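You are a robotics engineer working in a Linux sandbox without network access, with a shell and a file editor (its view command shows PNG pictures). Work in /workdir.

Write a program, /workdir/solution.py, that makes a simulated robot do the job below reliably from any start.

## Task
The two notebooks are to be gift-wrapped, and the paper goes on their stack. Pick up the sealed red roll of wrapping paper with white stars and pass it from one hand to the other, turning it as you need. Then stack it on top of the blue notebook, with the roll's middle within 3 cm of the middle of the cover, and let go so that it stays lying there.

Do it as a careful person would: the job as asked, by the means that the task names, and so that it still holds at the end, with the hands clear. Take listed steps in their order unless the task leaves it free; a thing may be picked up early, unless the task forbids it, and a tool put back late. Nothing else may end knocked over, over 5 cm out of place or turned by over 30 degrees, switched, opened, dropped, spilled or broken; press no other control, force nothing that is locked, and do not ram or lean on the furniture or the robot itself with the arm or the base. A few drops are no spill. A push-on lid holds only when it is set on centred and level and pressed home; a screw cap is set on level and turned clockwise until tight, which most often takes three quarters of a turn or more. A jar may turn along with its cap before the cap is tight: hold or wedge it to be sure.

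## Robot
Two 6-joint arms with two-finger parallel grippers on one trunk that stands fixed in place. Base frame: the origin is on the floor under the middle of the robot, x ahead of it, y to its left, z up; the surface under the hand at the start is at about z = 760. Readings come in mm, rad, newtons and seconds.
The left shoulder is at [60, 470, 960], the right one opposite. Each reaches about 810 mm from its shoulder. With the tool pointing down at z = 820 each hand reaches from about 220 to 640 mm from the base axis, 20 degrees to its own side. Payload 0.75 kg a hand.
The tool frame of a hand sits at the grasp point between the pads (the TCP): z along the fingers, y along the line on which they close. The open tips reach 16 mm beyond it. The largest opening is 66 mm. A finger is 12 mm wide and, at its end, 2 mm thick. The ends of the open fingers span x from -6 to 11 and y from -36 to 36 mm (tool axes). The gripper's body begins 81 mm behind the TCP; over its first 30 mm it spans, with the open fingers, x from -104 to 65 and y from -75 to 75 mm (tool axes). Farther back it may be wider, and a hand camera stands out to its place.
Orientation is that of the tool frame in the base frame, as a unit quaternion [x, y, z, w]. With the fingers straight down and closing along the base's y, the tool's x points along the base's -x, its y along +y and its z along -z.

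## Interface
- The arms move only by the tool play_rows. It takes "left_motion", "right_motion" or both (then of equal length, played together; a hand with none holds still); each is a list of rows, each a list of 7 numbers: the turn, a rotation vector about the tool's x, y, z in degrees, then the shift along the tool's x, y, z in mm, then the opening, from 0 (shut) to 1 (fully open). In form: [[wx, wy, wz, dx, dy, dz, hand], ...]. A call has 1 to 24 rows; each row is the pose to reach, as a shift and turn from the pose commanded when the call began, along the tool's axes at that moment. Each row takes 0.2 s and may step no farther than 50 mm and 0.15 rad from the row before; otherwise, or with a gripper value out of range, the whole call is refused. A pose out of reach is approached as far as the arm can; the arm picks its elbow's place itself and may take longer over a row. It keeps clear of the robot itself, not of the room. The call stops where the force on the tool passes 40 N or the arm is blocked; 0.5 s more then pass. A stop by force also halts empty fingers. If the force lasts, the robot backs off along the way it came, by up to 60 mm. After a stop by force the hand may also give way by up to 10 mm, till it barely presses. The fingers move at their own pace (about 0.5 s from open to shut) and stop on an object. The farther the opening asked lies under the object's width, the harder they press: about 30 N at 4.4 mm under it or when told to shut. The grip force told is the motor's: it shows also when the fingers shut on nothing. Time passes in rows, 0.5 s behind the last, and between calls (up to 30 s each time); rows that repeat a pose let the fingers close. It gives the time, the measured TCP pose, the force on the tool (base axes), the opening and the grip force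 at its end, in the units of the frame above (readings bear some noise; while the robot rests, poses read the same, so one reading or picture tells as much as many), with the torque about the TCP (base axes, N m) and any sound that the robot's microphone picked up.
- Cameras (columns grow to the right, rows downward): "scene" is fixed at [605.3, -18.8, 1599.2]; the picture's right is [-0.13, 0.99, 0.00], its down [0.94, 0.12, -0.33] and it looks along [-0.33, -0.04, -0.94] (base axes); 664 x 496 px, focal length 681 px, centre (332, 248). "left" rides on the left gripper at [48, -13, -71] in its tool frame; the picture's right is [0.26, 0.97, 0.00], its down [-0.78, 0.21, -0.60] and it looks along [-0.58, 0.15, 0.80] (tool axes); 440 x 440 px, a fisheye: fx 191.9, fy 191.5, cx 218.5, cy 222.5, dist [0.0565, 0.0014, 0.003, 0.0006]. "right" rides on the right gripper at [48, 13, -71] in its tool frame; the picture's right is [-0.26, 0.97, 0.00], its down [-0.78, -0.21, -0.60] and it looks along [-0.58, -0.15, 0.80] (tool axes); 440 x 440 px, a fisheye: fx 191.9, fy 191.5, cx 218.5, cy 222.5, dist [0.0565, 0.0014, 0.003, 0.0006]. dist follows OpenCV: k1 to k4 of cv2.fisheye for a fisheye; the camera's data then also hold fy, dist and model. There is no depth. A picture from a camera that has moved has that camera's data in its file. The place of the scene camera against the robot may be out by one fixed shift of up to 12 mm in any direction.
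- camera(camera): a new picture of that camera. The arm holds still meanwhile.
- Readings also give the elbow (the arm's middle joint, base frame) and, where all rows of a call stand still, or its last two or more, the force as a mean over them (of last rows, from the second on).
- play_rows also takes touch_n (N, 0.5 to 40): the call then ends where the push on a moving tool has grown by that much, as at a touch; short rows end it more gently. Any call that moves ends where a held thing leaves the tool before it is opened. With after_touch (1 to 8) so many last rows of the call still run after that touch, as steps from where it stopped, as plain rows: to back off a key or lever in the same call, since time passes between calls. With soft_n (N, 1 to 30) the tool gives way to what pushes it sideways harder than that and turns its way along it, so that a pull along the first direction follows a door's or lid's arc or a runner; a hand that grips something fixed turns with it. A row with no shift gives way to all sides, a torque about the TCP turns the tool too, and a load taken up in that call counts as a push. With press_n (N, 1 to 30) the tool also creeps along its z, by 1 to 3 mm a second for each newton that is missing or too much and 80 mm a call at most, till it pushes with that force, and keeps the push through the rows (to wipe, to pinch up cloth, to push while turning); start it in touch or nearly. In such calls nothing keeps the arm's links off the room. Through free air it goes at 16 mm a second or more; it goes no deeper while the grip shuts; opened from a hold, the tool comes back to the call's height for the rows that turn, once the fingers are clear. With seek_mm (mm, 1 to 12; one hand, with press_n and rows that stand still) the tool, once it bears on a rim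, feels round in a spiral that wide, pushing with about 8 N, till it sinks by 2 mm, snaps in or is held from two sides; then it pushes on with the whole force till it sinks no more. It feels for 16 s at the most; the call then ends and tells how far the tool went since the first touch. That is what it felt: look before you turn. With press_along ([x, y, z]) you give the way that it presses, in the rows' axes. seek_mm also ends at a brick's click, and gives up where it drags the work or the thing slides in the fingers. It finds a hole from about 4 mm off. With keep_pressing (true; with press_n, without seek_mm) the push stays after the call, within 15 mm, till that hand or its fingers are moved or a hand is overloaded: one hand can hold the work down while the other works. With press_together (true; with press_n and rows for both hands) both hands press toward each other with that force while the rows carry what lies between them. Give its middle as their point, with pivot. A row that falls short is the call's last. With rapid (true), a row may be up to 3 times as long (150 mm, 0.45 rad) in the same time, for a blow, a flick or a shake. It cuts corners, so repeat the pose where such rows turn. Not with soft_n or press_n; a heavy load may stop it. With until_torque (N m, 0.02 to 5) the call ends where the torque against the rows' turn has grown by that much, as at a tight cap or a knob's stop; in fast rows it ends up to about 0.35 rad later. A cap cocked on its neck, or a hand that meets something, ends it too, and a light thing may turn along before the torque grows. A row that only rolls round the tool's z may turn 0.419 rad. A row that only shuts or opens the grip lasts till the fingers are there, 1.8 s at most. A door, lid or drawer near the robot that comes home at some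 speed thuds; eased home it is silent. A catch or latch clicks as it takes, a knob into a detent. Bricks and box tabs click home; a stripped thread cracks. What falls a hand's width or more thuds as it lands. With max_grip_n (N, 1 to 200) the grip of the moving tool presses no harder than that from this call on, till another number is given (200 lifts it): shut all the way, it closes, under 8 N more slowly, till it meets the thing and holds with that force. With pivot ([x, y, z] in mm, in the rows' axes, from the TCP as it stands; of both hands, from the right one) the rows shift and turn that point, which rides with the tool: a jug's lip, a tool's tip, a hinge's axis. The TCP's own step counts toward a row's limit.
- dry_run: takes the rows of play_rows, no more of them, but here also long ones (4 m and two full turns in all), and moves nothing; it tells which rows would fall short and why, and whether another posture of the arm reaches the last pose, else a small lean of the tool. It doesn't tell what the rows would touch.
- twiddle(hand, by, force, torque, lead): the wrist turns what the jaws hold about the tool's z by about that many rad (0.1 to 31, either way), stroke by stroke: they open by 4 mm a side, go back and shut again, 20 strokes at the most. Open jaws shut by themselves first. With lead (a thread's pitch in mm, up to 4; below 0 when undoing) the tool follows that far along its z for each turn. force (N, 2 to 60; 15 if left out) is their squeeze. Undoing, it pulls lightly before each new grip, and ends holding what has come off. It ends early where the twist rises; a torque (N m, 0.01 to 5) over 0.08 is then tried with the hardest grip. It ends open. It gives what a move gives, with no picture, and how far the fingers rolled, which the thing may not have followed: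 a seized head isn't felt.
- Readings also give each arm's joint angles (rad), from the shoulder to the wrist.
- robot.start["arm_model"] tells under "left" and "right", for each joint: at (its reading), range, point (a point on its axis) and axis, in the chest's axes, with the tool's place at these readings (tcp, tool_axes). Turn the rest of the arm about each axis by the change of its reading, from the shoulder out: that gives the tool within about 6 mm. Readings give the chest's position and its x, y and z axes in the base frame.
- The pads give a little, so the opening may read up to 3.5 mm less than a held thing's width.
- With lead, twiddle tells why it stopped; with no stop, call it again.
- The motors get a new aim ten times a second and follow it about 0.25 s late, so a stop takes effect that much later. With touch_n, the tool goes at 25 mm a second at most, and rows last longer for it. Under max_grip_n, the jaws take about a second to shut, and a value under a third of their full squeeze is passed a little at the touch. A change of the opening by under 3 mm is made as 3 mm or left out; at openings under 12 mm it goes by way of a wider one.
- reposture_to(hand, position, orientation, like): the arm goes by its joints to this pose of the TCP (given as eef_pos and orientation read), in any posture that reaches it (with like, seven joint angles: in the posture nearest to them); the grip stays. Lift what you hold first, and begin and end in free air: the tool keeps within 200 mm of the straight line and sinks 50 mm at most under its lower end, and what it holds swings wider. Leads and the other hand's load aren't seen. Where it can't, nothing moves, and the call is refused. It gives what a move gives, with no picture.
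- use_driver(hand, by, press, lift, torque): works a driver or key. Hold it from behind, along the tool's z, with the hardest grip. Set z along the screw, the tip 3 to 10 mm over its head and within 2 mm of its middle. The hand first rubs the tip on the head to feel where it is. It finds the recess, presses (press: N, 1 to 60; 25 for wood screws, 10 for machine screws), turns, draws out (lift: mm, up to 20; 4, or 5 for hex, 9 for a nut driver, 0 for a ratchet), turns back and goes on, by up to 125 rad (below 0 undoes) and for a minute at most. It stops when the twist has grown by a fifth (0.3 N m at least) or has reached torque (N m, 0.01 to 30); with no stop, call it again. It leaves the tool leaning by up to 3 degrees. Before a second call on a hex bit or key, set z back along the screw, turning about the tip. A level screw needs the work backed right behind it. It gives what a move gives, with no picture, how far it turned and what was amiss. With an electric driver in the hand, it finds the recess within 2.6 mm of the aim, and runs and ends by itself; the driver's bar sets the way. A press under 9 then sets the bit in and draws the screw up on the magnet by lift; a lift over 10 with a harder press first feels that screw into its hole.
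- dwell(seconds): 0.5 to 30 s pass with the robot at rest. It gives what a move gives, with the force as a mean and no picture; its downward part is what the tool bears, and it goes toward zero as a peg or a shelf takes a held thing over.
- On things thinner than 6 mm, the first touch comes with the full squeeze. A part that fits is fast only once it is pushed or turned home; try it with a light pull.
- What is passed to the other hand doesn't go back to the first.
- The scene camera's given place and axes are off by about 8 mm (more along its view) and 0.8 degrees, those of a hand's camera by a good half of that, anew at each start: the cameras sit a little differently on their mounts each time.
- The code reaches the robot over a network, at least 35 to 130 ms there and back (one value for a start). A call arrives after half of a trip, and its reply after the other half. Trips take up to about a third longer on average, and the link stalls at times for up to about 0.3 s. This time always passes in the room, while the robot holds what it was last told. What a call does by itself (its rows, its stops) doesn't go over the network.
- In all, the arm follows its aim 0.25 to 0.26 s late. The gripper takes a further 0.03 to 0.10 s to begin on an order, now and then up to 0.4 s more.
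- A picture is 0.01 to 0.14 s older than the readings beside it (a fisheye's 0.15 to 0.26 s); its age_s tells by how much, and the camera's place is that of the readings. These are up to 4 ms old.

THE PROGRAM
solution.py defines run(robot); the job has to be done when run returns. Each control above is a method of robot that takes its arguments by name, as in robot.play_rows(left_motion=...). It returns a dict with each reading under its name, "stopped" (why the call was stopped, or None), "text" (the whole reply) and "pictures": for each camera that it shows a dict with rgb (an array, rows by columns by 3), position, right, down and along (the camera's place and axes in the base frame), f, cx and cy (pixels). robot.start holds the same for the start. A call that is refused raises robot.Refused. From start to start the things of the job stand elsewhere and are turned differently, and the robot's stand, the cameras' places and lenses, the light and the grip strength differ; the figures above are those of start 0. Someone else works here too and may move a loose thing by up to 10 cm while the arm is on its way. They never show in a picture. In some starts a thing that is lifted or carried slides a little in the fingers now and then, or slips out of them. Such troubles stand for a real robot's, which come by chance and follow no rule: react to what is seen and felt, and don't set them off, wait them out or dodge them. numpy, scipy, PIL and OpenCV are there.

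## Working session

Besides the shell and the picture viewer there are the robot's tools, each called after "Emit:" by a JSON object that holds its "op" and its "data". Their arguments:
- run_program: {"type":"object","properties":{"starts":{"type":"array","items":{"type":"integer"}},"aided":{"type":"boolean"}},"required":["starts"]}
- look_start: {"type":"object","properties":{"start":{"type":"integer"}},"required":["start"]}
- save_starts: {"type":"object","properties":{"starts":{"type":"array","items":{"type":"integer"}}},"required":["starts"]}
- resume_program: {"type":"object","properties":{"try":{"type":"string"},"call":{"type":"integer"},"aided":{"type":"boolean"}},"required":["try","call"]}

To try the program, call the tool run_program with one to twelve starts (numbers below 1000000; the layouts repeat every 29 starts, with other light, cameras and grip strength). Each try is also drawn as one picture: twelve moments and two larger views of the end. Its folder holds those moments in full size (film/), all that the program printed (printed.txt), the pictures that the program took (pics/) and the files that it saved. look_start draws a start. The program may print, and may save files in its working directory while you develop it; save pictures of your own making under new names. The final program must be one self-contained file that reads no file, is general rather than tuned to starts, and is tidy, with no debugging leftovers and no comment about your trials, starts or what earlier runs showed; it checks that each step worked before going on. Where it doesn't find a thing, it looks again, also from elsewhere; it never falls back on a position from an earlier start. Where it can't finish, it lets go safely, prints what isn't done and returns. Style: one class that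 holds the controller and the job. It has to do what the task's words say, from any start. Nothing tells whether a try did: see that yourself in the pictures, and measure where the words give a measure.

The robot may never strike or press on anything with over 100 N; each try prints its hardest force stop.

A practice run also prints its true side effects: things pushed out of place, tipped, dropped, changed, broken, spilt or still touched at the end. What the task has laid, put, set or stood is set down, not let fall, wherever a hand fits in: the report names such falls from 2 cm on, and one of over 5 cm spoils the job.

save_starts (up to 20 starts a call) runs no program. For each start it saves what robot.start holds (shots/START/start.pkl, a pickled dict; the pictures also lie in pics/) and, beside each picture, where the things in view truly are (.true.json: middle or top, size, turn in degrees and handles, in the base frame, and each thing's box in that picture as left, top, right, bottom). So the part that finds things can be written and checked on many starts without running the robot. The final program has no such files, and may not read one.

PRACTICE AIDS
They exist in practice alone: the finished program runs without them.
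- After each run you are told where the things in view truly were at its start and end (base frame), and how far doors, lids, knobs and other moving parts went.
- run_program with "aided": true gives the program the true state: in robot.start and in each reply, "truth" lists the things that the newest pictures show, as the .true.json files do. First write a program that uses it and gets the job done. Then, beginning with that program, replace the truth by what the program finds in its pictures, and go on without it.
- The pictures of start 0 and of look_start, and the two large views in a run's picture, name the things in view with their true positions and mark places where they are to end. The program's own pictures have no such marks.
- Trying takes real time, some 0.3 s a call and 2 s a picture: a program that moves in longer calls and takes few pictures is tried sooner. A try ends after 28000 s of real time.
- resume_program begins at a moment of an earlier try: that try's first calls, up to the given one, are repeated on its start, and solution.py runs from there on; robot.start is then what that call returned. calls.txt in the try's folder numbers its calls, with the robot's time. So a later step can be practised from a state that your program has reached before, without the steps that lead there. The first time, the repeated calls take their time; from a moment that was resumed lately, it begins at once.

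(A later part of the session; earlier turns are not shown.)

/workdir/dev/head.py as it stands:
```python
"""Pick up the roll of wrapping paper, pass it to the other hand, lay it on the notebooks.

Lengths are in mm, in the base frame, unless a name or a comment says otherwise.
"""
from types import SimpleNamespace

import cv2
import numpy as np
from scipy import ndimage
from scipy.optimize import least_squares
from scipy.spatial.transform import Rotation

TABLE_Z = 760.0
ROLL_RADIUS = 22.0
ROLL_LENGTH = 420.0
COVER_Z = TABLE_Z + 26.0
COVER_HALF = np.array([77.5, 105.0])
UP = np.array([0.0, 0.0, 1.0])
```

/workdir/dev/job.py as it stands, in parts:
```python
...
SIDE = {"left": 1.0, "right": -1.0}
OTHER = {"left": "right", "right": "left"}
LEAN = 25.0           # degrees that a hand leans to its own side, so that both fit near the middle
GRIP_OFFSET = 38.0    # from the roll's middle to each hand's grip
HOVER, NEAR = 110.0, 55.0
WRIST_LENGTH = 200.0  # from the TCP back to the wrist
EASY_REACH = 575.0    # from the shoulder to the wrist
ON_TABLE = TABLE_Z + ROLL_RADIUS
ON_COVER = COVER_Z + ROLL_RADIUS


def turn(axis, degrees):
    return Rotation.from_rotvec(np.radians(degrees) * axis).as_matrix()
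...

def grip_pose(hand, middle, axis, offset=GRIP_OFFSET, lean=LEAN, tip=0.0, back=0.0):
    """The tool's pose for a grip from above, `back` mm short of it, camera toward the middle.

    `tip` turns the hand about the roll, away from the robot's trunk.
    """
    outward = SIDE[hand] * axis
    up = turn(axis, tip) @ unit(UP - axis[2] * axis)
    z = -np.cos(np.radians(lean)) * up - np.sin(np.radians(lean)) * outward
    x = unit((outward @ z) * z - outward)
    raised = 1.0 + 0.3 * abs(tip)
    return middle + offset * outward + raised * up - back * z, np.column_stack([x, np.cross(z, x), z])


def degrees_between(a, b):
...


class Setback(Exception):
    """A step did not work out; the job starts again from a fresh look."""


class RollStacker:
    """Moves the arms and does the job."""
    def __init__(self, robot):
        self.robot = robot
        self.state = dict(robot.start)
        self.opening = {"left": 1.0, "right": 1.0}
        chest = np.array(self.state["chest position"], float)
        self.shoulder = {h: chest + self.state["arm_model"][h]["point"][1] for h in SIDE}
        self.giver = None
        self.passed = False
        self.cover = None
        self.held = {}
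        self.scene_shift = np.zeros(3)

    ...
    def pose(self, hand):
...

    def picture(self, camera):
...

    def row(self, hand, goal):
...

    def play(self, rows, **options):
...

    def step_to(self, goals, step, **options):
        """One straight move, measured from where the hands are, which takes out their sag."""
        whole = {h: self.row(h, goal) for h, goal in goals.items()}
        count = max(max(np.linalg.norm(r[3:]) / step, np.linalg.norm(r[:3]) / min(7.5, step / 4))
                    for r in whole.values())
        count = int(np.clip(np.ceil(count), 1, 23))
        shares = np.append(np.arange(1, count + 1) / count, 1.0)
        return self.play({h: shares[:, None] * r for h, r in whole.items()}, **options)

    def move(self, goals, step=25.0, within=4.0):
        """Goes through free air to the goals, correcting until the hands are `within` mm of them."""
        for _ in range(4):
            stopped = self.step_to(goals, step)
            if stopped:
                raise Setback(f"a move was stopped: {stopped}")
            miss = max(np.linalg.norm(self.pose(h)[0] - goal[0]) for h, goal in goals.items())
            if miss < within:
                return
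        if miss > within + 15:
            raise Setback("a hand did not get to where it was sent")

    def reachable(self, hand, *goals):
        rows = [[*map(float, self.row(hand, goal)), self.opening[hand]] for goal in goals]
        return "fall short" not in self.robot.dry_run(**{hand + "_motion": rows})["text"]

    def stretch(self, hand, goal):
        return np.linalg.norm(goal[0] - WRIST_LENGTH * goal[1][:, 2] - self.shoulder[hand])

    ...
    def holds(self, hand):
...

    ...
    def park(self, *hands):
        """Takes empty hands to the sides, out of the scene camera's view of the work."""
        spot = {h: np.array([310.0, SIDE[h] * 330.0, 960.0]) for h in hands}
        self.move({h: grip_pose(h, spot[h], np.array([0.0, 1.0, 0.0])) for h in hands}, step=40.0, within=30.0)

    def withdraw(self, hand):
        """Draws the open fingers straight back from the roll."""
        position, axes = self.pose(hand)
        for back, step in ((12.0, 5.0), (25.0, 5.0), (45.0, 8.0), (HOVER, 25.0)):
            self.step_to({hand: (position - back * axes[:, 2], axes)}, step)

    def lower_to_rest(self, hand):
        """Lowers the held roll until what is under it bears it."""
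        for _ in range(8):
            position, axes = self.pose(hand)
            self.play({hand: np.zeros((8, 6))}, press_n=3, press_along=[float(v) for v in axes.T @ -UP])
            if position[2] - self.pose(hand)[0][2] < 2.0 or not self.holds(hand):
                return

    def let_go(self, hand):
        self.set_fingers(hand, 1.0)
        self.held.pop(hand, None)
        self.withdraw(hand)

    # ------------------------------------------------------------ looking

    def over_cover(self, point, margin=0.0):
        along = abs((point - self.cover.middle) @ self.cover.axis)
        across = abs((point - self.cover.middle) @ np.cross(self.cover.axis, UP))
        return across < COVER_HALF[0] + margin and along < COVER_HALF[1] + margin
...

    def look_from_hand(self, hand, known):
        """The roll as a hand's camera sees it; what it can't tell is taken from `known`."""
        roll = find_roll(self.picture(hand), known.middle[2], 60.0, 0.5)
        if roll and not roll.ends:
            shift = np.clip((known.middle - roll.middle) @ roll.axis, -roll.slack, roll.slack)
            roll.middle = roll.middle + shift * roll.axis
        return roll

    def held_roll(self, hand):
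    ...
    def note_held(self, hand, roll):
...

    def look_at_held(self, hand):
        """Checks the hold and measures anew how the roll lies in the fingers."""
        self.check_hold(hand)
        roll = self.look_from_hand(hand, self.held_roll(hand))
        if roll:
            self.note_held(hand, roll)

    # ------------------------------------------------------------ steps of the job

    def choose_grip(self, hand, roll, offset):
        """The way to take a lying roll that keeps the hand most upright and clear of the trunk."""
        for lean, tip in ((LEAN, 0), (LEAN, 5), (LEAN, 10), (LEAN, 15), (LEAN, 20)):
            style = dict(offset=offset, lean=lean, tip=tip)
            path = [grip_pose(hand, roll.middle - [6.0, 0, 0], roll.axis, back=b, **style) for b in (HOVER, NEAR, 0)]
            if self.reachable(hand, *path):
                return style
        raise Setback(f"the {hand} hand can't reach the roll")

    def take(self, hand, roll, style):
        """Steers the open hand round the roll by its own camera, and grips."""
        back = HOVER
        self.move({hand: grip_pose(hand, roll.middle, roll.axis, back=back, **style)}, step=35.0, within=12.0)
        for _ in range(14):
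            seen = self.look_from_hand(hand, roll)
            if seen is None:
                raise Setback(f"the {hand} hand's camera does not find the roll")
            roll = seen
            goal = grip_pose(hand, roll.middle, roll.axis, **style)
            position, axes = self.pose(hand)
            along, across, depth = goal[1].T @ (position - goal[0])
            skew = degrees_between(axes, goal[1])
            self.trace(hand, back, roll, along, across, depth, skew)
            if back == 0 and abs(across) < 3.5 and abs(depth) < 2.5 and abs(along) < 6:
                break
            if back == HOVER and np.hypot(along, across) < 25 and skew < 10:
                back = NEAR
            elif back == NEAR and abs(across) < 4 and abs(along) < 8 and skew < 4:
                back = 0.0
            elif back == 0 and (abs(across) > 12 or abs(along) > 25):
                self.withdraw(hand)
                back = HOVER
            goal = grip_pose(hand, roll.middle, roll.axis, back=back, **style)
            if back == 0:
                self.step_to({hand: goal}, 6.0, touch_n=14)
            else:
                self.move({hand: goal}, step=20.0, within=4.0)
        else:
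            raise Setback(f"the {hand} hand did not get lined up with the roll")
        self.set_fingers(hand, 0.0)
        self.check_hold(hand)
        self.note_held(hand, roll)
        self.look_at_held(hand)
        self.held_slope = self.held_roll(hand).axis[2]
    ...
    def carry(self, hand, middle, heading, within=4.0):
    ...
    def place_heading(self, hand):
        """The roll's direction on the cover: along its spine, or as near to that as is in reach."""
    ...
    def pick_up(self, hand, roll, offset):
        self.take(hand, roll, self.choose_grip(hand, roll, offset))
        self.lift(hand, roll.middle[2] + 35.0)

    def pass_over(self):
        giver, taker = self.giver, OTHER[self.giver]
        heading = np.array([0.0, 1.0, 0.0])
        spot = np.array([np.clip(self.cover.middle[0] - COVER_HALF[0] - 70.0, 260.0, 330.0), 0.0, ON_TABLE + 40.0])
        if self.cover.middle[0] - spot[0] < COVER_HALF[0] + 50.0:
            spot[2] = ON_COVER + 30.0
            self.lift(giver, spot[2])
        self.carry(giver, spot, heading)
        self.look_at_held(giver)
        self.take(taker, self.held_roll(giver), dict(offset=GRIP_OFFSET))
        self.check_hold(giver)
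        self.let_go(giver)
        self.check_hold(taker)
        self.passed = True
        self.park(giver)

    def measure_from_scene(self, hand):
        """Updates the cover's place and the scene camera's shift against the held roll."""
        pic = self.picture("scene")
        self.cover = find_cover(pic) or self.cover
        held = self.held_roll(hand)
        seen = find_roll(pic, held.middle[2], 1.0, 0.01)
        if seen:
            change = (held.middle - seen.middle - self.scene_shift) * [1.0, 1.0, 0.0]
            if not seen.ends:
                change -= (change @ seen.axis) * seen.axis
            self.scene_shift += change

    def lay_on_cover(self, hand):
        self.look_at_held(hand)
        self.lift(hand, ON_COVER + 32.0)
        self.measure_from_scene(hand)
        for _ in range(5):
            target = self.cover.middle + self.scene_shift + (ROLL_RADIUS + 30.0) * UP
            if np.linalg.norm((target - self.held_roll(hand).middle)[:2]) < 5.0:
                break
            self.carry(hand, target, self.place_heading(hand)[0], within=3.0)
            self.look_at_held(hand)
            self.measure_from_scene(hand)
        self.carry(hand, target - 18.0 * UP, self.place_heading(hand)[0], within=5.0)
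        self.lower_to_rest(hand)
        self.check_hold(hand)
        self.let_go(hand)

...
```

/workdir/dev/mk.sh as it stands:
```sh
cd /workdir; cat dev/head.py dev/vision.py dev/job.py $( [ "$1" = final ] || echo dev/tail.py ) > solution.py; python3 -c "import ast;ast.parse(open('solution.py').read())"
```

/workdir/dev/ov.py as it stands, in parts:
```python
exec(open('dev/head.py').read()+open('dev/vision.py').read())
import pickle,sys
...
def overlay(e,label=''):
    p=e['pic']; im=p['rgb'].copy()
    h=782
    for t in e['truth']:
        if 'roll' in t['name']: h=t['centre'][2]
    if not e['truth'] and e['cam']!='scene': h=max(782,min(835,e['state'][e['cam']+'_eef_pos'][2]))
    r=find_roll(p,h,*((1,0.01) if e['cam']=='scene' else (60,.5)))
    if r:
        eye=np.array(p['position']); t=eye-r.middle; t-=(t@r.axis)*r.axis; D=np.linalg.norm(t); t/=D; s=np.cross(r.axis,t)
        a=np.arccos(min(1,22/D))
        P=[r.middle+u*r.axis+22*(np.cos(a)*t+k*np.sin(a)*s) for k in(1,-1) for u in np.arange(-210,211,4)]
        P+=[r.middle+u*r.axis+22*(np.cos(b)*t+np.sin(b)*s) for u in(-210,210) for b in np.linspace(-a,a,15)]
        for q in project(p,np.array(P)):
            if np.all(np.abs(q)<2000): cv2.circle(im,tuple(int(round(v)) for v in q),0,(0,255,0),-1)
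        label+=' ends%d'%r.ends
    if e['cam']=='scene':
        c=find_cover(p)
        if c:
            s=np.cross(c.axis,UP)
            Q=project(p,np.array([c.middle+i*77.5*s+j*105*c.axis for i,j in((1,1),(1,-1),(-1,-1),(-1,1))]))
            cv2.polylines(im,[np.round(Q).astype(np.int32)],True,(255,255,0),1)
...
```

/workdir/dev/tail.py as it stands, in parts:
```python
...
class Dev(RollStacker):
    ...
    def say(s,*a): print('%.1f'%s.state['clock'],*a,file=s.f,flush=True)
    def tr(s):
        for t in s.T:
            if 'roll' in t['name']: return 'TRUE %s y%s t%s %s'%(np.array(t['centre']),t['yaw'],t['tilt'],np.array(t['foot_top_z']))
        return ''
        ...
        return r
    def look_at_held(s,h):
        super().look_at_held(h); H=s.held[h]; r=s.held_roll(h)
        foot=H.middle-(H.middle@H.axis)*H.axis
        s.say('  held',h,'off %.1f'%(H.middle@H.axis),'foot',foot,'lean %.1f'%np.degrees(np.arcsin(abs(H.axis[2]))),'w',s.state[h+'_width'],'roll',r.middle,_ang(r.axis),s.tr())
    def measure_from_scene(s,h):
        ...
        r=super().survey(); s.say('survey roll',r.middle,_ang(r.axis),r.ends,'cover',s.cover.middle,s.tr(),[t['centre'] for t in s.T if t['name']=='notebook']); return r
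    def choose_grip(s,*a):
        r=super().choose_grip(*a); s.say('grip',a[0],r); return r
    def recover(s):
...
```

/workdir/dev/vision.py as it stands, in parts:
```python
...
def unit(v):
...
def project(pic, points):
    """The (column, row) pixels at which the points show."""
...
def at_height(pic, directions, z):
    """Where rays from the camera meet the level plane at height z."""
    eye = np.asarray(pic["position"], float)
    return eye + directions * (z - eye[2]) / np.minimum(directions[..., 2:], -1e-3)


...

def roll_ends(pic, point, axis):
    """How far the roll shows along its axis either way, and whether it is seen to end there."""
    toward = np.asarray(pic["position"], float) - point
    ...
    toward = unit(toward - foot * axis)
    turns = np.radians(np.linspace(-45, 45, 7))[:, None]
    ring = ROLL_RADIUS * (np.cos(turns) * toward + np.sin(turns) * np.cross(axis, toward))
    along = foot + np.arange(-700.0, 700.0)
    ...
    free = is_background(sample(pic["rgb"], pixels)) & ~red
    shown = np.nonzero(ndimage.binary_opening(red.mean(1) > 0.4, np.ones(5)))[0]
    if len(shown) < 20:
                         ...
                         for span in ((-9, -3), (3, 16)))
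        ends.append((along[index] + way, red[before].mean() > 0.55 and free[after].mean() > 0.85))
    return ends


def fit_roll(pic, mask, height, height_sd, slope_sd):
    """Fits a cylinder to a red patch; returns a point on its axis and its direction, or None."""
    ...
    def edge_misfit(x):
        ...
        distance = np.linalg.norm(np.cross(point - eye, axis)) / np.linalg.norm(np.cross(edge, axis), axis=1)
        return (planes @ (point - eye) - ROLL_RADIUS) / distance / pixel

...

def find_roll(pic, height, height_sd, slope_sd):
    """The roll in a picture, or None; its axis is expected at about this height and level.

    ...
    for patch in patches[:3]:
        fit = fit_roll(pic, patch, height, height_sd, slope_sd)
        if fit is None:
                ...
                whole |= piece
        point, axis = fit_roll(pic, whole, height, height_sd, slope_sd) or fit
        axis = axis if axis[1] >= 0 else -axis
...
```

View /workdir/pics/b.png

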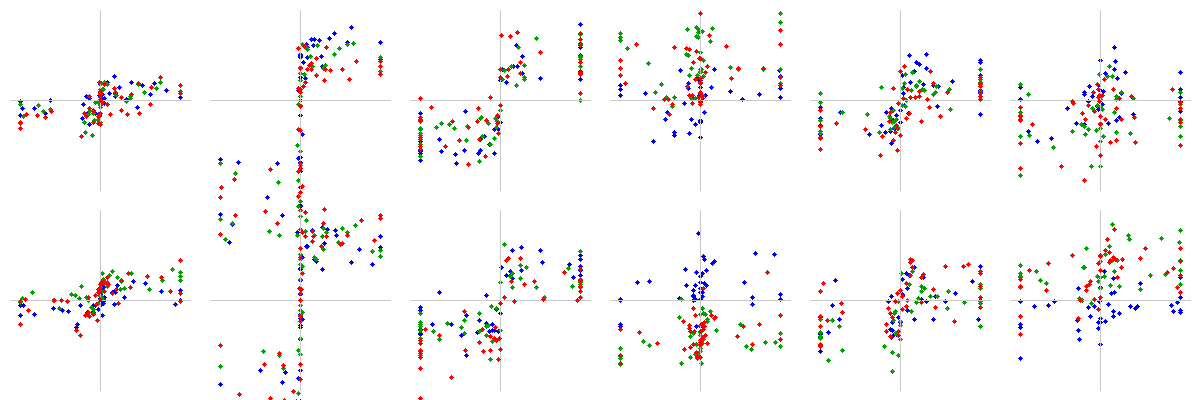

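```bash
cd /workdir; python3 - <<'EOF'
s=open('dev/vision.py').read()
s=s.replace("def roll_ends(pic, point, axis):","def roll_ends(pic, point, axis, radius):")
s=s.replace("np.radians(np.linspace(-45, 45, 7))[:, None]\n    ring = ROLL_RADIUS *","np.radians(np.linspace(-52, 52, 9))[:, None]\n    ring = radius *")
s=s.replace("red.mean(1) > 0.4, np.ones(5)","red.mean(1) > 0.3, np.ones(5)").replace("red[before].mean() > 0.55","red[before].mean() > 0.4")
s=s.replace("def fit_roll(pic, mask, height, height_sd, slope_sd):","def fit_roll(pic, mask, height, height_sd, slope_sd, radius):")
s=s.replace("(planes @ (point - eye) - ROLL_RADIUS)","(planes @ (point - eye) - radius)")
s=s.replace("def find_roll(pic, height, height_sd, slope_sd):","def find_roll(pic, height, height_sd, slope_sd, radius=ROLL_RADIUS):")
s=s.replace("fit_roll(pic, patch, height, height_sd, slope_sd)","fit_roll(pic, patch, height, height_sd, slope_sd, radius)").replace("fit_roll(pic, whole, height, height_sd, slope_sd)","fit_roll(pic, whole, height, height_sd, slope_sd, radius)")
s=s.replace("roll_ends(pic, point, axis)\n","roll_ends(pic, point, axis, radius)\n")
open('dev/vision.py','w').write(s)

s=open('dev/job.py').read()
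s=s.replace("ON_COVER = COVER_Z + ROLL_RADIUS\n","""ON_COVER = COVER_Z + ROLL_RADIUS
JOINTS = [0, 1, 3, 4, 5, 6]
DEAD_BAND = np.array([2.0, 17.0, 6.5, 0.5, 3.5, 1.0]) / 1000  # rad that a joint trails its command
""")
s=s.replace("""class Setback""",'''def jacobian(model, angles):
    """The tool's turn and shift for a turn of each of the arm's joints."""
    spin, shift, axes, points = np.eye(3), np.zeros(3), [], []
    for joint, angle in zip(JOINTS, angles):
        axis, point = unit(np.array(model["axis"][joint])), np.array(model["point"][joint])
        axes.append(spin @ axis)
        points.append(spin @ point + shift)
        own = Rotation.from_rotvec(axis * (angle - model["at"][joint])).as_matrix()
        spin, shift = spin @ own, shift + spin @ (point - own @ point)
    return np.hstack([axes, np.cross(axes, spin @ model["tcp"] + shift - np.array(points))]).T


class Setback''')
s=s.replace("""        self.giver = None
""","""        self.trail = {h: np.zeros(len(JOINTS)) for h in SIDE}
        self.radius = ROLL_RADIUS
        self.giver = None
""")
a=s.index("    def step_to("); b=s.index("    def move(")
s=s[:a]+'''    def straight_rows(self, hand, goal, shares):
        """Rows along the line to the goal; joints that turn round are led across their dead band."""
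        axes = self.pose(hand)[1]
        whole = self.row(hand, goal)
        twist = np.append(axes @ np.radians(whole[:3]), axes @ whole[3:])
        angles = np.array(self.state[hand + "_joint angles"])[JOINTS]
        before = trail = wanted = self.trail[hand]
        rows = []
        for share, part in zip(shares, np.diff(shares, prepend=0.0)):
            rates = jacobian(self.state["arm_model"][hand], angles)
            travel = np.linalg.lstsq(rates, part * twist, rcond=1e-5)[0]
            angles = angles + travel
            wanted = np.clip(wanted + DEAD_BAND * travel / 0.001, -DEAD_BAND, DEAD_BAND)
            trail = trail + np.clip(wanted - trail, -DEAD_BAND, DEAD_BAND)
            lead = rates @ (trail - before)
            spin = Rotation.from_rotvec(axes.T @ lead[:3]) * Rotation.from_rotvec(share * whole[:3], degrees=True)
            rows.append(np.append(spin.as_rotvec(degrees=True), share * whole[3:] + axes.T @ lead[3:]))
        self.trail[hand] = trail
        return rows

    def step_to(self, goals, step, **options):
        """One straight move, measured from where the hands are, which takes out their sag."""
        whole = np.array([self.row(h, goal) for h, goal in goals.items()])
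        count = np.ceil(max(np.linalg.norm(whole[:, 3:], axis=1).max() / step,
                            np.linalg.norm(whole[:, :3], axis=1).max() / (step / 5), 2))
        shares = np.minimum(np.arange(1, count + 2) / count, 1.0)[:24]
        return self.play({h: self.straight_rows(h, goal, shares) for h, goal in goals.items()}, **options)

'''+s[b:]
s=s.replace("step=40.0, within=30.0","step=30.0, within=30.0").replace("step=35.0, within=12.0","step=30.0, within=12.0")
s=s.replace('''        """Draws the open fingers straight back from the roll."""
        position, axes = self.pose(hand)
        for back, step in ((12.0, 5.0), (25.0, 5.0), (45.0, 8.0), (HOVER, 25.0)):
            self.step_to({hand: (position - back * axes[:, 2], axes)}, step)
''','''        """Draws the open fingers up off the roll, then back along the tool."""
        position, axes = self.pose(hand)
        for back, step in ((0.0, 4.0), (30.0, 8.0), (HOVER, 25.0)):
            self.step_to({hand: (position + 12.0 * UP - back * axes[:, 2], axes)}, step)
''')
s=s.replace("known.middle[2], 60.0, 0.5)","known.middle[2], 60.0, 0.5, self.radius)")
s=s.replace("find_roll(pic, held.middle[2], 1.0, 0.01)","find_roll(pic, held.middle[2], 1.0, 0.01, self.radius)")
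s=s.replace("""        self.note_held(hand, roll)
        self.look_at_held(hand)
        self.held_slope""","""        self.note_held(hand, roll)
        self.measure_squeeze(hand)
        self.held_slope""")
s=s.replace('''    # ------------------------------------------------------------ steps''','''    def measure_squeeze(self, hand):
        """The tube gives in the grip: finds the radius at which it shows where it was gripped."""
        pic, known = self.picture(hand), self.held_roll(hand)
        seen = find_roll(pic, known.middle[2], 60.0, 0.5, self.radius)
        if seen:
            eye, tcp = np.asarray(pic["position"], float), self.pose(hand)[0]
            was, now = (np.linalg.norm(np.cross(r.middle - eye, r.axis)) for r in (known, seen))
            self.radius = float(np.clip(self.radius * was / now, 0.75 * ROLL_RADIUS, ROLL_RADIUS))
            self.look_at_held(hand, pic)

    # ------------------------------------------------------------ steps''')
s=s.replace("eye, tcp = np.asarray(pic[\"position\"], float), self.pose(hand)[0]","eye = np.asarray(pic[\"position\"], float)")
s=s.replace("def look_from_hand(self, hand, known):","def look_from_hand(self, hand, known, pic=None):").replace("find_roll(self.picture(hand), known","find_roll(pic or self.picture(hand), known")
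s=s.replace("def look_at_held(self, hand):","def look_at_held(self, hand, pic=None):").replace("self.look_from_hand(hand, self.held_roll(hand))","self.look_from_hand(hand, self.held_roll(hand), pic)")
s=s.replace("""        self.take(hand, roll, self.choose_grip""","""        self.radius = ROLL_RADIUS
        self.take(hand, roll, self.choose_grip""")
s=s.replace("""            if back == 0:
                self.step_to({hand: goal}, 6.0, touch_n=14)
""","""            if back == 0:
                self.step_to({hand: goal}, 6.0, **({"touch_n": 15} if depth < -NEAR + 8 else {}))
""")
open('dev/job.py','w').write(s)
s=open('dev/tail.py').read()
s=s.replace("def look_at_held(s,h):\n        super().look_at_held(h);","def look_at_held(s,h,pic=None):\n        super().look_at_held(h,pic);").replace("'w',s.state[h+'_width'],'roll'","'w',s.state[h+'_width'],s.state[h+'_grip_force'],'d%.1f'%(2*s.radius),'roll'")
s=s.replace("    def look_at_held","""    def step_to(s,goals,step,**o):
        r=super().step_to(goals,step,**o)
        for h,g in goals.items(): s.say('        miss',h,s.pose(h)[0]-g[0],'%.1f'%degrees_between(s.pose(h)[1],g[1]))
        return r
    def look_at_held""")
s=s.replace("'TRUE %s y%s t%s %s'%(np.array(t['centre']),t['yaw'],t['tilt'],np.array(t['foot_top_z']))","'T%s y%d t%s'%(np.array(t['centre']).astype(int),t['yaw'],t['tilt'])")
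s=s.replace("fn=[","radius=s.radius,fn=[")
open('dev/tail.py','w').write(s)
s=open('dev/ov.py').read()
s=s.replace("else (60,.5)))","else (60,.5)),e.get('radius',22))\n    RR=e.get('radius',22)").replace("22/D","RR/D").replace("+22*(","+RR*(")
open('dev/ov.py','w').write(s)
EOF
sh dev/mk.sh
```

```text
(no output)
```

Emit:
{"op": "run_program", "data": {"starts": [0,9,4], "aided": true}}

```text
start 0: the program ran to its end; ended at 66 s after 48 calls; force stops 0; side effects: none; picture: runs/008_start0/film.png
truly, at the start (base frame, mm): sealed wrapping paper roll middle [301.0, -141.0, 782.0], turned -90.0 degrees; notebook middle [461.0, -20.0, 779.0], turned 0.0 degrees; notebook middle [461.0, -20.0, 766.0], turned 0.0 degrees; bonbon charm middle [564.0, -210.0, 763.0], turned -117.0 degrees; striped card middle [675.0, -396.0, 760.0], its own corners [[525.0, -286.0, 760.0], [523.0, -500.0, 760.0], [820.0, -504.0, 760.0], [822.0, -289.0, 760.0]], 100% lying open; punch ram middle [760.0, 270.0, 793.0], slid to -0.0 (shut 0.0, open 10.0); punch lever middle [774.0, 270.0, 809.0], turned to -0.0 degrees (shut 0.0, open 12.0)
truly, at the end (base frame, mm): sealed wrapping paper roll middle [465.0, -18.0, 808.0], turned -89.0 degrees; notebook middle [461.0, -20.0, 779.0], turned 0.0 degrees; bonbon charm middle [564.0, -210.0, 763.0], turned -117.0 degrees; striped card middle [675.0, -396.0, 760.0], its own corners [[525.0, -286.0, 760.0], [523.0, -500.0, 760.0], [820.0, -504.0, 760.0], [822.0, -289.0, 760.0]], 100% lying open; notebook middle [461.0, -20.0, 766.0], turned 0.0 degrees
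truly, parts that move: punch ram slides from 0 (shut) to 10 (open) mm: -0 at the start, -0 to -0 on the way, -0 at the end; punch lever turns from 0 (shut) to 12 (open) degrees: -0 at the start, -0 to -0 on the way, -0 at the end
Done: the roll lies on the notebook, 2 mm from the cover's middle.

start 9: the program ran to its end; ended at 16 s after 56 calls; force stops 0; side effects: none; picture: runs/008_start9/film.png
truly, at the start (base frame, mm): sealed wrapping paper roll middle [220.0, 21.0, 782.0], turned -90.0 degrees; notebook middle [410.0, 30.0, 779.0], turned 0.0 degrees; bonbon charm middle [514.0, -160.0, 763.0], turned -117.0 degrees; notebook middle [410.0, 30.0, 766.0], turned 0.0 degrees; striped card middle [625.0, -346.0, 760.0], its own corners [[475.0, -236.0, 760.0], [473.0, -450.0, 760.0], [770.0, -454.0, 760.0], [772.0, -239.0, 760.0]], 100% lying open; punch ram middle [710.0, 320.0, 793.0], slid to -0.0 (shut 0.0, open 10.0); ruler middle [664.0, -355.0, 761.0], turned -91.0 degrees; paper strip middle [720.0, 250.0, 760.0], its own corners [[648.0, 286.0, 760.0], [643.0, 227.0, 760.0], [792.0, 213.0, 760.0], [797.0, 273.0, 760.0]], 100% lying open; punch lever middle [724.0, 320.0, 809.0], turned to -0.0 degrees (shut 0.0, open 12.0); graphite pencil middle [707.0, -313.0, 764.0], turned 106.0 degrees; navy pencil middle [778.0, -94.0, 763.0], turned -151.0 degrees; coloured pencil middle [789.0, -97.0, 763.0], turned -151.0 degrees; circle punch middle [731.0, 320.0, 782.0], turned -90.0 degrees; coloured pencil middle [796.0, -102.0, 763.0], turned -151.0 degrees; coloured pencil middle [804.0, -106.0, 763.0], turned -151.0 degrees
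truly, at the end (base frame, mm): sealed wrapping paper roll middle [220.0, 21.0, 782.0], turned -90.0 degrees; notebook middle [410.0, 30.0, 779.0], turned 0.0 degrees; bonbon charm middle [514.0, -160.0, 763.0], turned -117.0 degrees; striped card middle [625.0, -346.0, 760.0], its own corners [[475.0, -236.0, 760.0], [473.0, -450.0, 760.0], [770.0, -454.0, 760.0], [772.0, -239.0, 760.0]], 100% lying open; notebook middle [410.0, 30.0, 766.0], turned 0.0 degrees; ruler middle [664.0, -355.0, 761.0], turned -91.0 degrees; punch ram middle [710.0, 320.0, 793.0], slid to -0.0 (shut 0.0, open 10.0); punch lever middle [724.0, 320.0, 809.0], turned to -0.0 degrees (shut 0.0, open 12.0); graphite pencil middle [707.0, -313.0, 764.0], turned 106.0 degrees
truly, parts that move: punch ram slides from 0 (shut) to 10 (open) mm: -0 at the start, -0 to -0 on the way, -0 at the end; punch lever turns from 0 (shut) to 12 (open) degrees: -0 at the start, -0 to -0 on the way, -0 at the end
Starting again: the right hand can't reach the roll.
Starting again: the right hand can't reach the roll.
Starting again: the right hand can't reach the roll.
Starting again: the right hand can't reach the roll.
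Starting again: the right hand can't reach the roll.
Starting again: the right hand can't reach the roll.
Starting again: the right hand can't reach the roll.
Starting again: the right hand can't reach the roll.
Not done.

start 4: the program ran to its end; ended at 65 s after 53 calls; force stops 0; side effects: none; picture: runs/008_start4/film.png
truly, at the start (base frame, mm): sealed wrapping paper roll middle [315.0, -114.0, 782.0], turned -90.0 degrees; notebook middle [443.0, -20.0, 779.0], turned 0.0 degrees; notebook middle [443.0, -20.0, 766.0], turned 0.0 degrees; bonbon charm middle [547.0, -210.0, 763.0], turned -117.0 degrees
truly, at the end (base frame, mm): sealed wrapping paper roll middle [446.0, -28.0, 808.0], turned -90.0 degrees; notebook middle [443.0, -20.0, 779.0], turned 0.0 degrees; bonbon charm middle [547.0, -210.0, 763.0], turned -117.0 degrees; striped card middle [675.0, -396.0, 760.0], its own corners [[525.0, -286.0, 760.0], [523.0, -500.0, 760.0], [820.0, -504.0, 760.0], [822.0, -289.0, 760.0]], 100% lying open; notebook middle [443.0, -20.0, 766.0], turned 0.0 degrees
Done: the roll lies on the notebook, 9 mm from the cover's middle.
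```

```bash
cd /workdir; grep -v " play " runs/008_start4/dev.txt | cut -c1-170; grep -A3 "press" runs/008_start4/dev.txt | cut -c1-150;  grep -E "survey|held" runs/008_start0/dev.txt | cut -c1-170; grep -m1 survey runs/008_start9/dev.txt
```

```text
4.0         miss left [-0.6 -0.4  1.3] 0.7
4.0         miss right [-0.2  0.8  2.3] 0.8
4.0 survey roll [ 291.7 -101.8  781.7] [ 0.5 -0. ] 2 cover [415.1  -8.1 786. ] T[ 315 -114  782] y-90 t0 [[443.0, -20.0, 779.0], [443.0, -20.0, 766.0]]
4.0 grip right {'offset': 38.0, 'lean': 25.0, 'tip': 0}
6.6         miss right [ 1.1 -0.8 -6.8] 1.2
6.6   take right 110.0 err [   5.7  -17.9 -102.7    3.6] roll [ 314.8 -110.1  780.3] [-2.5  0.9] 1 T[ 315 -114  782] y-90 t0
8.1         miss right [ 0.4  0.  -0.7] 0.2
8.1   take right 55.0 err [ -1.   -1.8 -53.5   0.5] roll [ 317.2 -109.6  782. ] [-2.6  1.4] 1 T[ 315 -114  782] y-90 t0
11.2         miss right [ 0.4 -0.   0.8] 0.2
11.2   take right 0.0 err [ 0.1 -1.1 -0.2  0.2] roll [ 318.6 -109.7  782.6] [-2.6  1.4] 0 T[ 315 -114  782] y-90 t0
13.2   held right off 36.0 foot [-0.8  1.   1.7] lean 24.9 w 36.9 26.8 d38.2 roll [ 319.8 -109.7  782.5] [-2.6  1.6] T[ 316 -112  783] y-90 t1
15.0         miss right [-1.5 -1.5 -0.9] 0.6
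15.0   held right off 36.0 foot [-0.9  0.6  1.9] lean 24.7 w 36.9 27.4 d38.2 roll [ 317.9 -111.2  815.6] [-2.5  1.6] T[ 315 -113  816] y-90 t1
17.7         miss right [ 2.6 -2.2 -3.5] 0.8
18.9         miss right [-0.1  0.5 -0.5] 0.5
18.9   held right off 36.0 foot [-0.7  0.8  1.6] lean 24.7 w 36.9 26.6 d38.2 roll [267.8   0.4 821.5] [-0.1  1.2] T[264   0 822] y-87 t1
21.8         miss left [ 2.7  0.7 -8.8] 1.8
21.8   take left 110.0 err [   5.2  -12.  -103.2    4.4] roll [261.    4.5 819.8] [ 1.7 -1.1] 1 T[264   1 823] y-87 t1
23.4         miss left [-0.1 -0.   1.2] 0.4
23.4   take left 55.0 err [  5.1   1.7 -53.8   0.9] roll [262.9   9.8 819.7] [ 2.1 -0.9] 1 T[264   1 824] y-87 t1
26.5         miss left [ 0.8 -0.2 -1.1] 0.2
26.5   take left 0.0 err [-1.5  0.3  3.9  0.6] roll [264.2   9.8 822.5] [ 2.4 -0.6] 0 T[264   2 825] y-87 t1
27.9         miss left [-0.2 -0.3 -2.1] 0.4
27.9   take left 0.0 err [-1.2 -0.4  3.1  0.5] roll [263.6   9.8 823.9] [ 2.4 -0.7] 0 T[264   2 825] y-87 t1
29.2         miss left [-0.6 -0.2  0.3] 0.2
29.2   take left 0.0 err [ 0.6  1.2 -0.8  0.4] roll [264.1   9.8 823. ] [ 2.4 -0.5] 0 T[264   2 825] y-87 t1
31.1   held left off -39.2 foot [-0.6  4.   1.3] lean 25.7 w 35.7 29.4 d37.2 roll [261.9   9.7 823.5] [ 3.1 -0.5] T[262   3 826] y-87 t1
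34.8         miss right [-1.1 -1.6 -2.7] 0.3
36.3         miss right [ 1.3 -0.5  0.2] 0.4
37.9         miss right [ 0.4 -1.6  0.9] 0.2
40.7         miss right [1.1 0.6 1.1] 1.8
40.7   held left off -39.2 foot [ 0.2  3.6 -0.4] lean 26.0 w 36.7 29.3 d37.2 roll [260.7   9.7 826.3] [ 2.8 -0.2] T[260   3 826] y-87 t1
42.1         miss left [-0.3  0.2 -3.3] 0.8
42.1   held left off -39.2 foot [ 0.4  3.7 -0.8] lean 26.1 w 36.7 28.6 d37.2 roll [260.1   9.8 836.4] [2.6 0.6] T[260   4 836] y-87 t2
42.1   scene cover [414.   -8.1 786. ] shift [22.  -7.3  0. ] T[260   4 836] y-87 t2
45.6         miss left [-1.5 -2.1  1.6] 0.7
46.8         miss left [-0.2 -0.8 -0. ] 0.5
46.8   held left off -39.2 foot [ 0.4  3.7 -0.7] lean 25.9 w 36.7 29.1 d37.2 roll [435.8 -16.1 838.1] [ 0.7 -0.8] T[437 -22 836] y-89 t1
46.8   scene cover [416.   -5.9 786. ] shift [ 25.4 -11.6   0. ] T[437 -22 836] y-89 t1
48.4         miss left [-0.8 -0.4 -0. ] 0.5
48.4   held left off -39.2 foot [ 0.4  3.6 -0.8] lean 26.0 w 36.7 29.0 d37.2 roll [440.8 -17.9 837.8] [-0.1 -0.1] T[442 -23 836] y-89 t2
48.4   scene cover [416.5  -6.2 786. ] shift [ 25.4 -12.4   0. ] T[442 -23 835] y-89 t2
50.0         miss left [-0.1 -0.2  0.5] 0.1
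58.4         miss left [ -2.6   2.7 -10.8] 1.4
60.1         miss left [-0.5  1.  -3. ] 0.4
61.8         miss left [-1.5  0.6  2.9] 0.5
65.0         miss left [ 2.  -0.9  5. ] 1.7
65.0         miss right [-0.5 -0.4 -0.7] 0.3
65.0 survey roll [420.2 -15.7 807.6] [0.6 0. ] 2 cover [415.2  -8.1 786. ] T[446 -28 808] y-90 t0 [[443.0, -20.0, 779.0], [443.0, -20.0, 766.0]]
52.2       play left 8 [0. 0. 0.] ['press_n', 'press_along'] -> [449.5  17.2 807.9] F [-8.   7.6  9.7] w 36.7 28.8  
54.3       play left 8 [0. 0. 0.] ['press_n', 'press_along'] -> [449.8  16.9 808. ] F [-9.6  8.6  7. ] w 36.7 28.7  
57.0       play left 5 [0. 0. 0.] [] -> [449.8  16.7 808. ] F [ 3.1 -1.6  0.5] w 65.6 0.1  
58.4       play left 4 [ 16.9  -2.9 -27. ] [] -> [447.2  19.4 809.2] F [-0.7 -0.8 -8. ] w 65.6 0.1  
58.4         miss left [ -2.6   2.7 -10.8] 1.4
4.1 survey roll [ 317.  -142.8  782.4] [0.2 0. ] 1 cover [479.8 -21.1 786. ] T[ 301 -141  782] y-90 t0 [[461.0, -20.0, 779.0], [461.0, -20.0, 766.0]]
16.8   held left off -35.4 foot [ 0.   0.2 -0. ] lean 25.3 w 35.0 28.8 d38.3 roll [ 303.9 -138.8  774.1] [1. 1.] T[ 302 -142  782] y-90 t1
20.0   held left off -35.4 foot [-0.1  0.3  0.2] lean 24.8 w 35.0 28.0 d38.3 roll [ 303.8 -138.9  817.4] [1.  0.7] T[ 302 -142  826] y-90 t1
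24.2   held left off -35.4 foot [ 0.4  0.6 -0.9] lean 25.1 w 34.6 27.4 d38.3 roll [329.8  -0.3 825.4] [0.2 1.3] T[329  -2 833] y-91 t4
33.7   held right off 36.5 foot [ 0.3  2.7 -0.6] lean 25.1 w 35.7 30.1 d37.0 roll [340.2 -10.2 834. ] [-1.8  1.3] T[331  -3 833] y-90 t4
43.4   held right off 36.5 foot [ 1.2  2.9 -2.6] lean 25.1 w 36.9 29.8 d37.0 roll [340.3  -9.2 835.5] [-1.6  1.5] T[331  -2 832] y-90 t4
44.8   held right off 36.5 foot [ 1.3  3.  -2.7] lean 25.1 w 36.9 29.2 d37.0 roll [338.6 -11.2 835.8] [-1.5  0.9] T[330  -4 833] y-90 t3
49.2   held right off 36.5 foot [ 1.1  3.2 -2.4] lean 25.2 w 36.9 29.9 d37.0 roll [473.1 -27.6 838.3] [0.3 1.3] T[465 -21 833] y-89 t3
65.7 survey roll [480.3 -19.5 808.2] [ 1. -0.] 2 cover [479.6 -21.  786. ] T[465 -18 808] y-89 t0 [[461.0, -20.0, 779.0], [461.0, -20.0, 766.0]]
4.0 survey roll [215.3   2.6 782.6] [ 0.1 -0. ] 1 cover [406.3  17.2 786. ] T[220  21 782] y-90 t0 [[410.0, 30.0, 779.0], [410.0, 30.0, 766.0]]
```

```bash
cd /workdir; cat > dev/e5.py <<'EOF'


def run(robot):
    s=RollStacker(robot); s.park('left','right')
    Y=np.array([0,1.,0])
    def least_x(hand,y,z,**style):
        lo,hi=170,266
        while hi-lo>3:
            m=(lo+hi)/2
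            g=grip_pose(hand,np.array([m,y,z]),Y,**style)
            up=grip_pose(hand,np.array([m,y,z]),Y,back=110,**style)
            if s.reachable(hand,up,g): hi=m
            else: lo=m
        return hi
    for y in (21,-120):
        for lean in (0,12,25):
            print('y',y,'lean',lean,[least_x('right',y,782,lean=lean,tip=t) for t in (0,8,16,24)])
    print([(z,least_x('right',21,z,lean=25,tip=0)) for z in (790,800,810,820,840,860)])
EOF
cat dev/head.py dev/vision.py dev/job.py dev/e5.py > solution.py
cat > dev/t4.py <<'EOF'
exec(open('dev/head.py').read()+open('dev/vision.py').read())
import pickle
ims=[]
for s,box in ((0,(300,60,560,260)),(15,(200,60,460,260)),(13,(100,296,360,496)),(9,(300,100,560,300))):
    p=pickle.load(open(f'shots/{s}/start.pkl','rb'))['pictures']['scene']
    im=(255*(p['rgb']/255.)**0.5).astype(np.uint8).copy()
    for (x,z,c) in ((150,840,(0,255,0)),(150,810,(255,255,0))):
        for q in project(p,np.array([[x,y,z] for y in range(-400,400,20)],float)): cv2.circle(im,tuple(int(v) for v in q),1,c,-1)
    ims.append(cv2.resize(im[box[1]:box[3],box[0]:box[2]],None,fx=1.4,fy=1.4))
cv2.imwrite('pics/b.png',np.hstack(ims)[:,:,::-1])
EOF
python3 dev/t4.py
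```

```text
(no output)
```

Emit:
{"op": "run_program", "data": {"starts": [2], "aided": true}}

```text
start 2: the program ran to its end; ended at 15 s after 151 calls; force stops 0; side effects: none; picture: runs/009_start2/film.png
truly, at the start (base frame, mm): sealed wrapping paper roll middle [328.0, 40.0, 782.0], turned -90.0 degrees; notebook middle [500.0, 148.0, 779.0], turned 0.0 degrees; notebook middle [500.0, 148.0, 766.0], turned 0.0 degrees; bonbon charm middle [604.0, -42.0, 763.0], turned -117.0 degrees
truly, at the end (base frame, mm): sealed wrapping paper roll middle [328.0, 40.0, 782.0], turned -90.0 degrees; notebook middle [500.0, 148.0, 779.0], turned 0.0 degrees; notebook middle [500.0, 148.0, 766.0], turned 0.0 degrees; striped card middle [675.0, -396.0, 760.0], its own corners [[525.0, -286.0, 760.0], [523.0, -500.0, 760.0], [820.0, -504.0, 760.0], [822.0, -289.0, 760.0]], 100% lying open
y 21 lean 0 [236.0, 230.0, 221.0, 212.0]
y 21 lean 12 [236.0, 230.0, 221.0, 215.0]
y 21 lean 25 [239.0, 230.0, 224.0, 215.0]
y -120 lean 0 [236.0, 230.0, 221.0, 212.0]
y -120 lean 12 [236.0, 230.0, 221.0, 215.0]
y -120 lean 25 [236.0, 230.0, 224.0, 215.0]
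[(790, 236.0), (800, 236.0), (810, 230.0), (820, 224.0), (840, 215.0), (860, 173.0)]
```

View /workdir/pics/b.png

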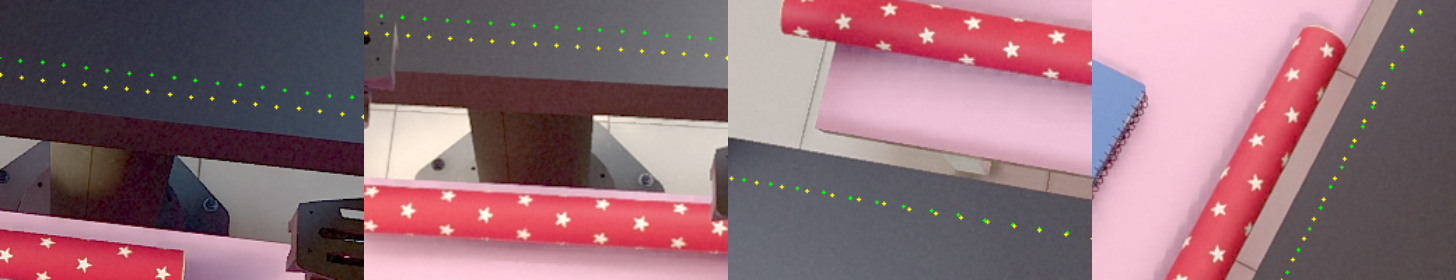

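```bash
cd /workdir; python3 - <<'EOF'
s=open('dev/job.py').read()
s=s.replace("HOVER, NEAR = 110.0, 55.0\n","""HOVER, NEAR = 110.0, 55.0
WIDEST, NARROW = 66.0, 58.0  # openings: in free air, and between the trunk and the notebooks
TIP_DEPTH = 17.0      # how far the leaning fingers reach below the TCP
""")
s=s.replace("offset=GRIP_OFFSET, lean=LEAN, tip=0.0","offset=GRIP_OFFSET, tip=0.0").replace("np.radians(lean)","np.radians(LEAN)")
s=s.replace("    raised = 1.0 + 0.3 * abs(tip)\n","""    lowest = TIP_DEPTH * np.cos(np.radians(tip)) + (NARROW / 2 + 2) * abs(np.sin(np.radians(tip)))
    raised = max(1.0, (lowest + 1.5 - ROLL_RADIUS) / np.cos(np.radians(tip)))
""")
a=s.index("    def reachable("); b=s.index("    def stretch(")
s=s[:a]+'''    def shortfall(self, hand, *goals):
        """Why the hand would not get through these poses; empty if it would."""
        rows = [[*map(float, self.row(hand, goal)), self.opening[hand]] for goal in goals]
        text = self.robot.dry_run(**{hand + "_motion": rows})["text"]
        return text if "fall short" in text else ""

'''+s[b:]
a=s.index("    def lower_to_rest("); b=s.index("    def let_go(")
s=s[:a]+'''    def lower_to_rest(self, hand):
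        """Lowers the held roll in small steps until it sinks no more, then takes the push off."""
        roll = self.held_roll(hand)
        position, axes = self.pose(hand)
        rest = position[2] - roll.middle[2] + (ON_COVER if self.over_cover(roll.middle) else ON_TABLE)
        if position[2] > rest + 16:
            self.step_to({hand: (np.append(position[:2], rest + 12), axes)}, 5.0)
        push = 0.0
        for _ in range(40):
            height = self.pose(hand)[0][2]
            if not self.holds(hand) or push > (4.5 if height < rest + 12 else 10.0):
                break
            self.step_to({hand: (np.append(position[:2], height - 3), axes)}, 2.0)
            sunk = height - self.pose(hand)[0][2]
            push = push + 3 - sunk if sunk < 1.8 else 0.0
        self.play({hand: [np.append(np.zeros(3), axes.T @ UP * push)] * 2})

'''+s[b:]
a=s.index("    def choose_grip("); b=s.index("    def take(")
s=s[:a]+'''    def table_grip(self, hand, roll, offset):
        """The grip on a lying roll that keeps the hand most upright and clear of the trunk."""
        for tip in range(0, 31, 6):
            path = [grip_pose(hand, roll.middle - [4.0, 0, 0], roll.axis, offset, tip, back) for back in (HOVER, NEAR, 0)]
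            if not self.shortfall(hand, *path):
                return dict(offset=offset, tip=tip)
        raise Setback(f"the {hand} hand can't reach the roll")

    def passing_grip(self, taker, roll):
        """The grip on a roll in the other hand, at a safe distance from that hand."""
        giver_at = (self.pose(OTHER[taker])[0] - roll.middle) @ roll.axis * SIDE[taker]
        return dict(offset=max(giver_at + 2 * GRIP_OFFSET, GRIP_OFFSET / 2))

'''+s[b:]
s=s.replace('''    def take(self, hand, roll, style):
        """Steers the open hand round the roll by its own camera, and grips."""
        back = HOVER
        self.move({hand: grip_pose(hand, roll.middle, roll.axis, back=back, **style)}, step=30.0, within=12.0)
''','''    def take(self, hand, roll, choose_grip):
        """Steers the open hand round the roll by its own camera, and grips."""
        back = HOVER
        self.move({hand: grip_pose(hand, roll.middle, roll.axis, back=back)}, step=30.0, within=12.0)
''')
s=s.replace("""            roll = seen
""","""            roll = seen
            if back:
                style = choose_grip(roll)
""")
s=s.replace("back == NEAR and abs(across) < 4 and","back == NEAR and abs(across) < 3 and")
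s=s.replace("        self.take(hand, roll, self.choose_grip(hand, roll, offset))","""        self.opening[hand] = NARROW / WIDEST
        self.take(hand, roll, lambda seen: self.table_grip(hand, seen, offset))""")
s=s.replace("        self.take(taker, self.held_roll(giver), dict(offset=GRIP_OFFSET))","""        self.opening[taker] = 1.0
        self.take(taker, self.held_roll(giver), lambda seen: self.passing_grip(taker, seen))""")
s=s.replace("        self.carry(hand, target - 18.0 * UP, self.place_heading(hand)[0], within=5.0)\n","        self.carry(hand, target - 15.0 * UP, self.place_heading(hand)[0], within=5.0)\n")
open('dev/job.py','w').write(s)
s=open('dev/tail.py').read()
s=s.replace("""    def choose_grip(s,*a):
        r=super().choose_grip(*a); s.say('grip',a[0],r); return r""","""    def table_grip(s,*a):
        r=super().table_grip(*a)
        if r['tip']: s.say('grip',a[0],r)
        return r""")
open('dev/tail.py','w').write(s)
EOF
sh dev/mk.sh
cat > dev/sum.py <<'EOF'
import sys,re,glob
for d in sorted(glob.glob('runs/%s_*'%sys.argv[1]),key=lambda x:int(x.split('start')[1])):
    L=open(d+'/dev.txt').read().splitlines()
    H=[l for l in L if ' held ' in l]
    out=[]; prev=None
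    for l in H:
        m=re.search(r'^(\S+) +held (\w)\w+ off (\S+) foot \[(.*?)\] lean (\S+) w (\S+) (\S+)',l)
        f=[float(v) for v in m[4].split()]; cur=(m[2],f[2],float(m[5]))
        if prev is None or cur[0]!=prev[0] or abs(cur[1]-prev[1])>3 or abs(cur[2]-prev[2])>2:
            out.append('%s:%s o%.0f y%.0f z%.0f l%.0f w%.0f F%.0f'%(m[1],m[2],float(m[3]),f[1],f[2],float(m[5]),float(m[6]),float(m[7]))); prev=cur
    print(d.split('/')[1],'takes',sum(' take ' in l for l in L),[re.search(r"tip': (\d+)",l)[1] for l in L if 'grip' in l and 'tip' in l],' | '.join(out))
    for l in L:
        if 'RECOVER' in l or 'stopped' in l or 'short' in l or 'sound' in l: print('     ',re.sub(r' +',' ',l)[:230])
EOF
```

```text
(no output)
```

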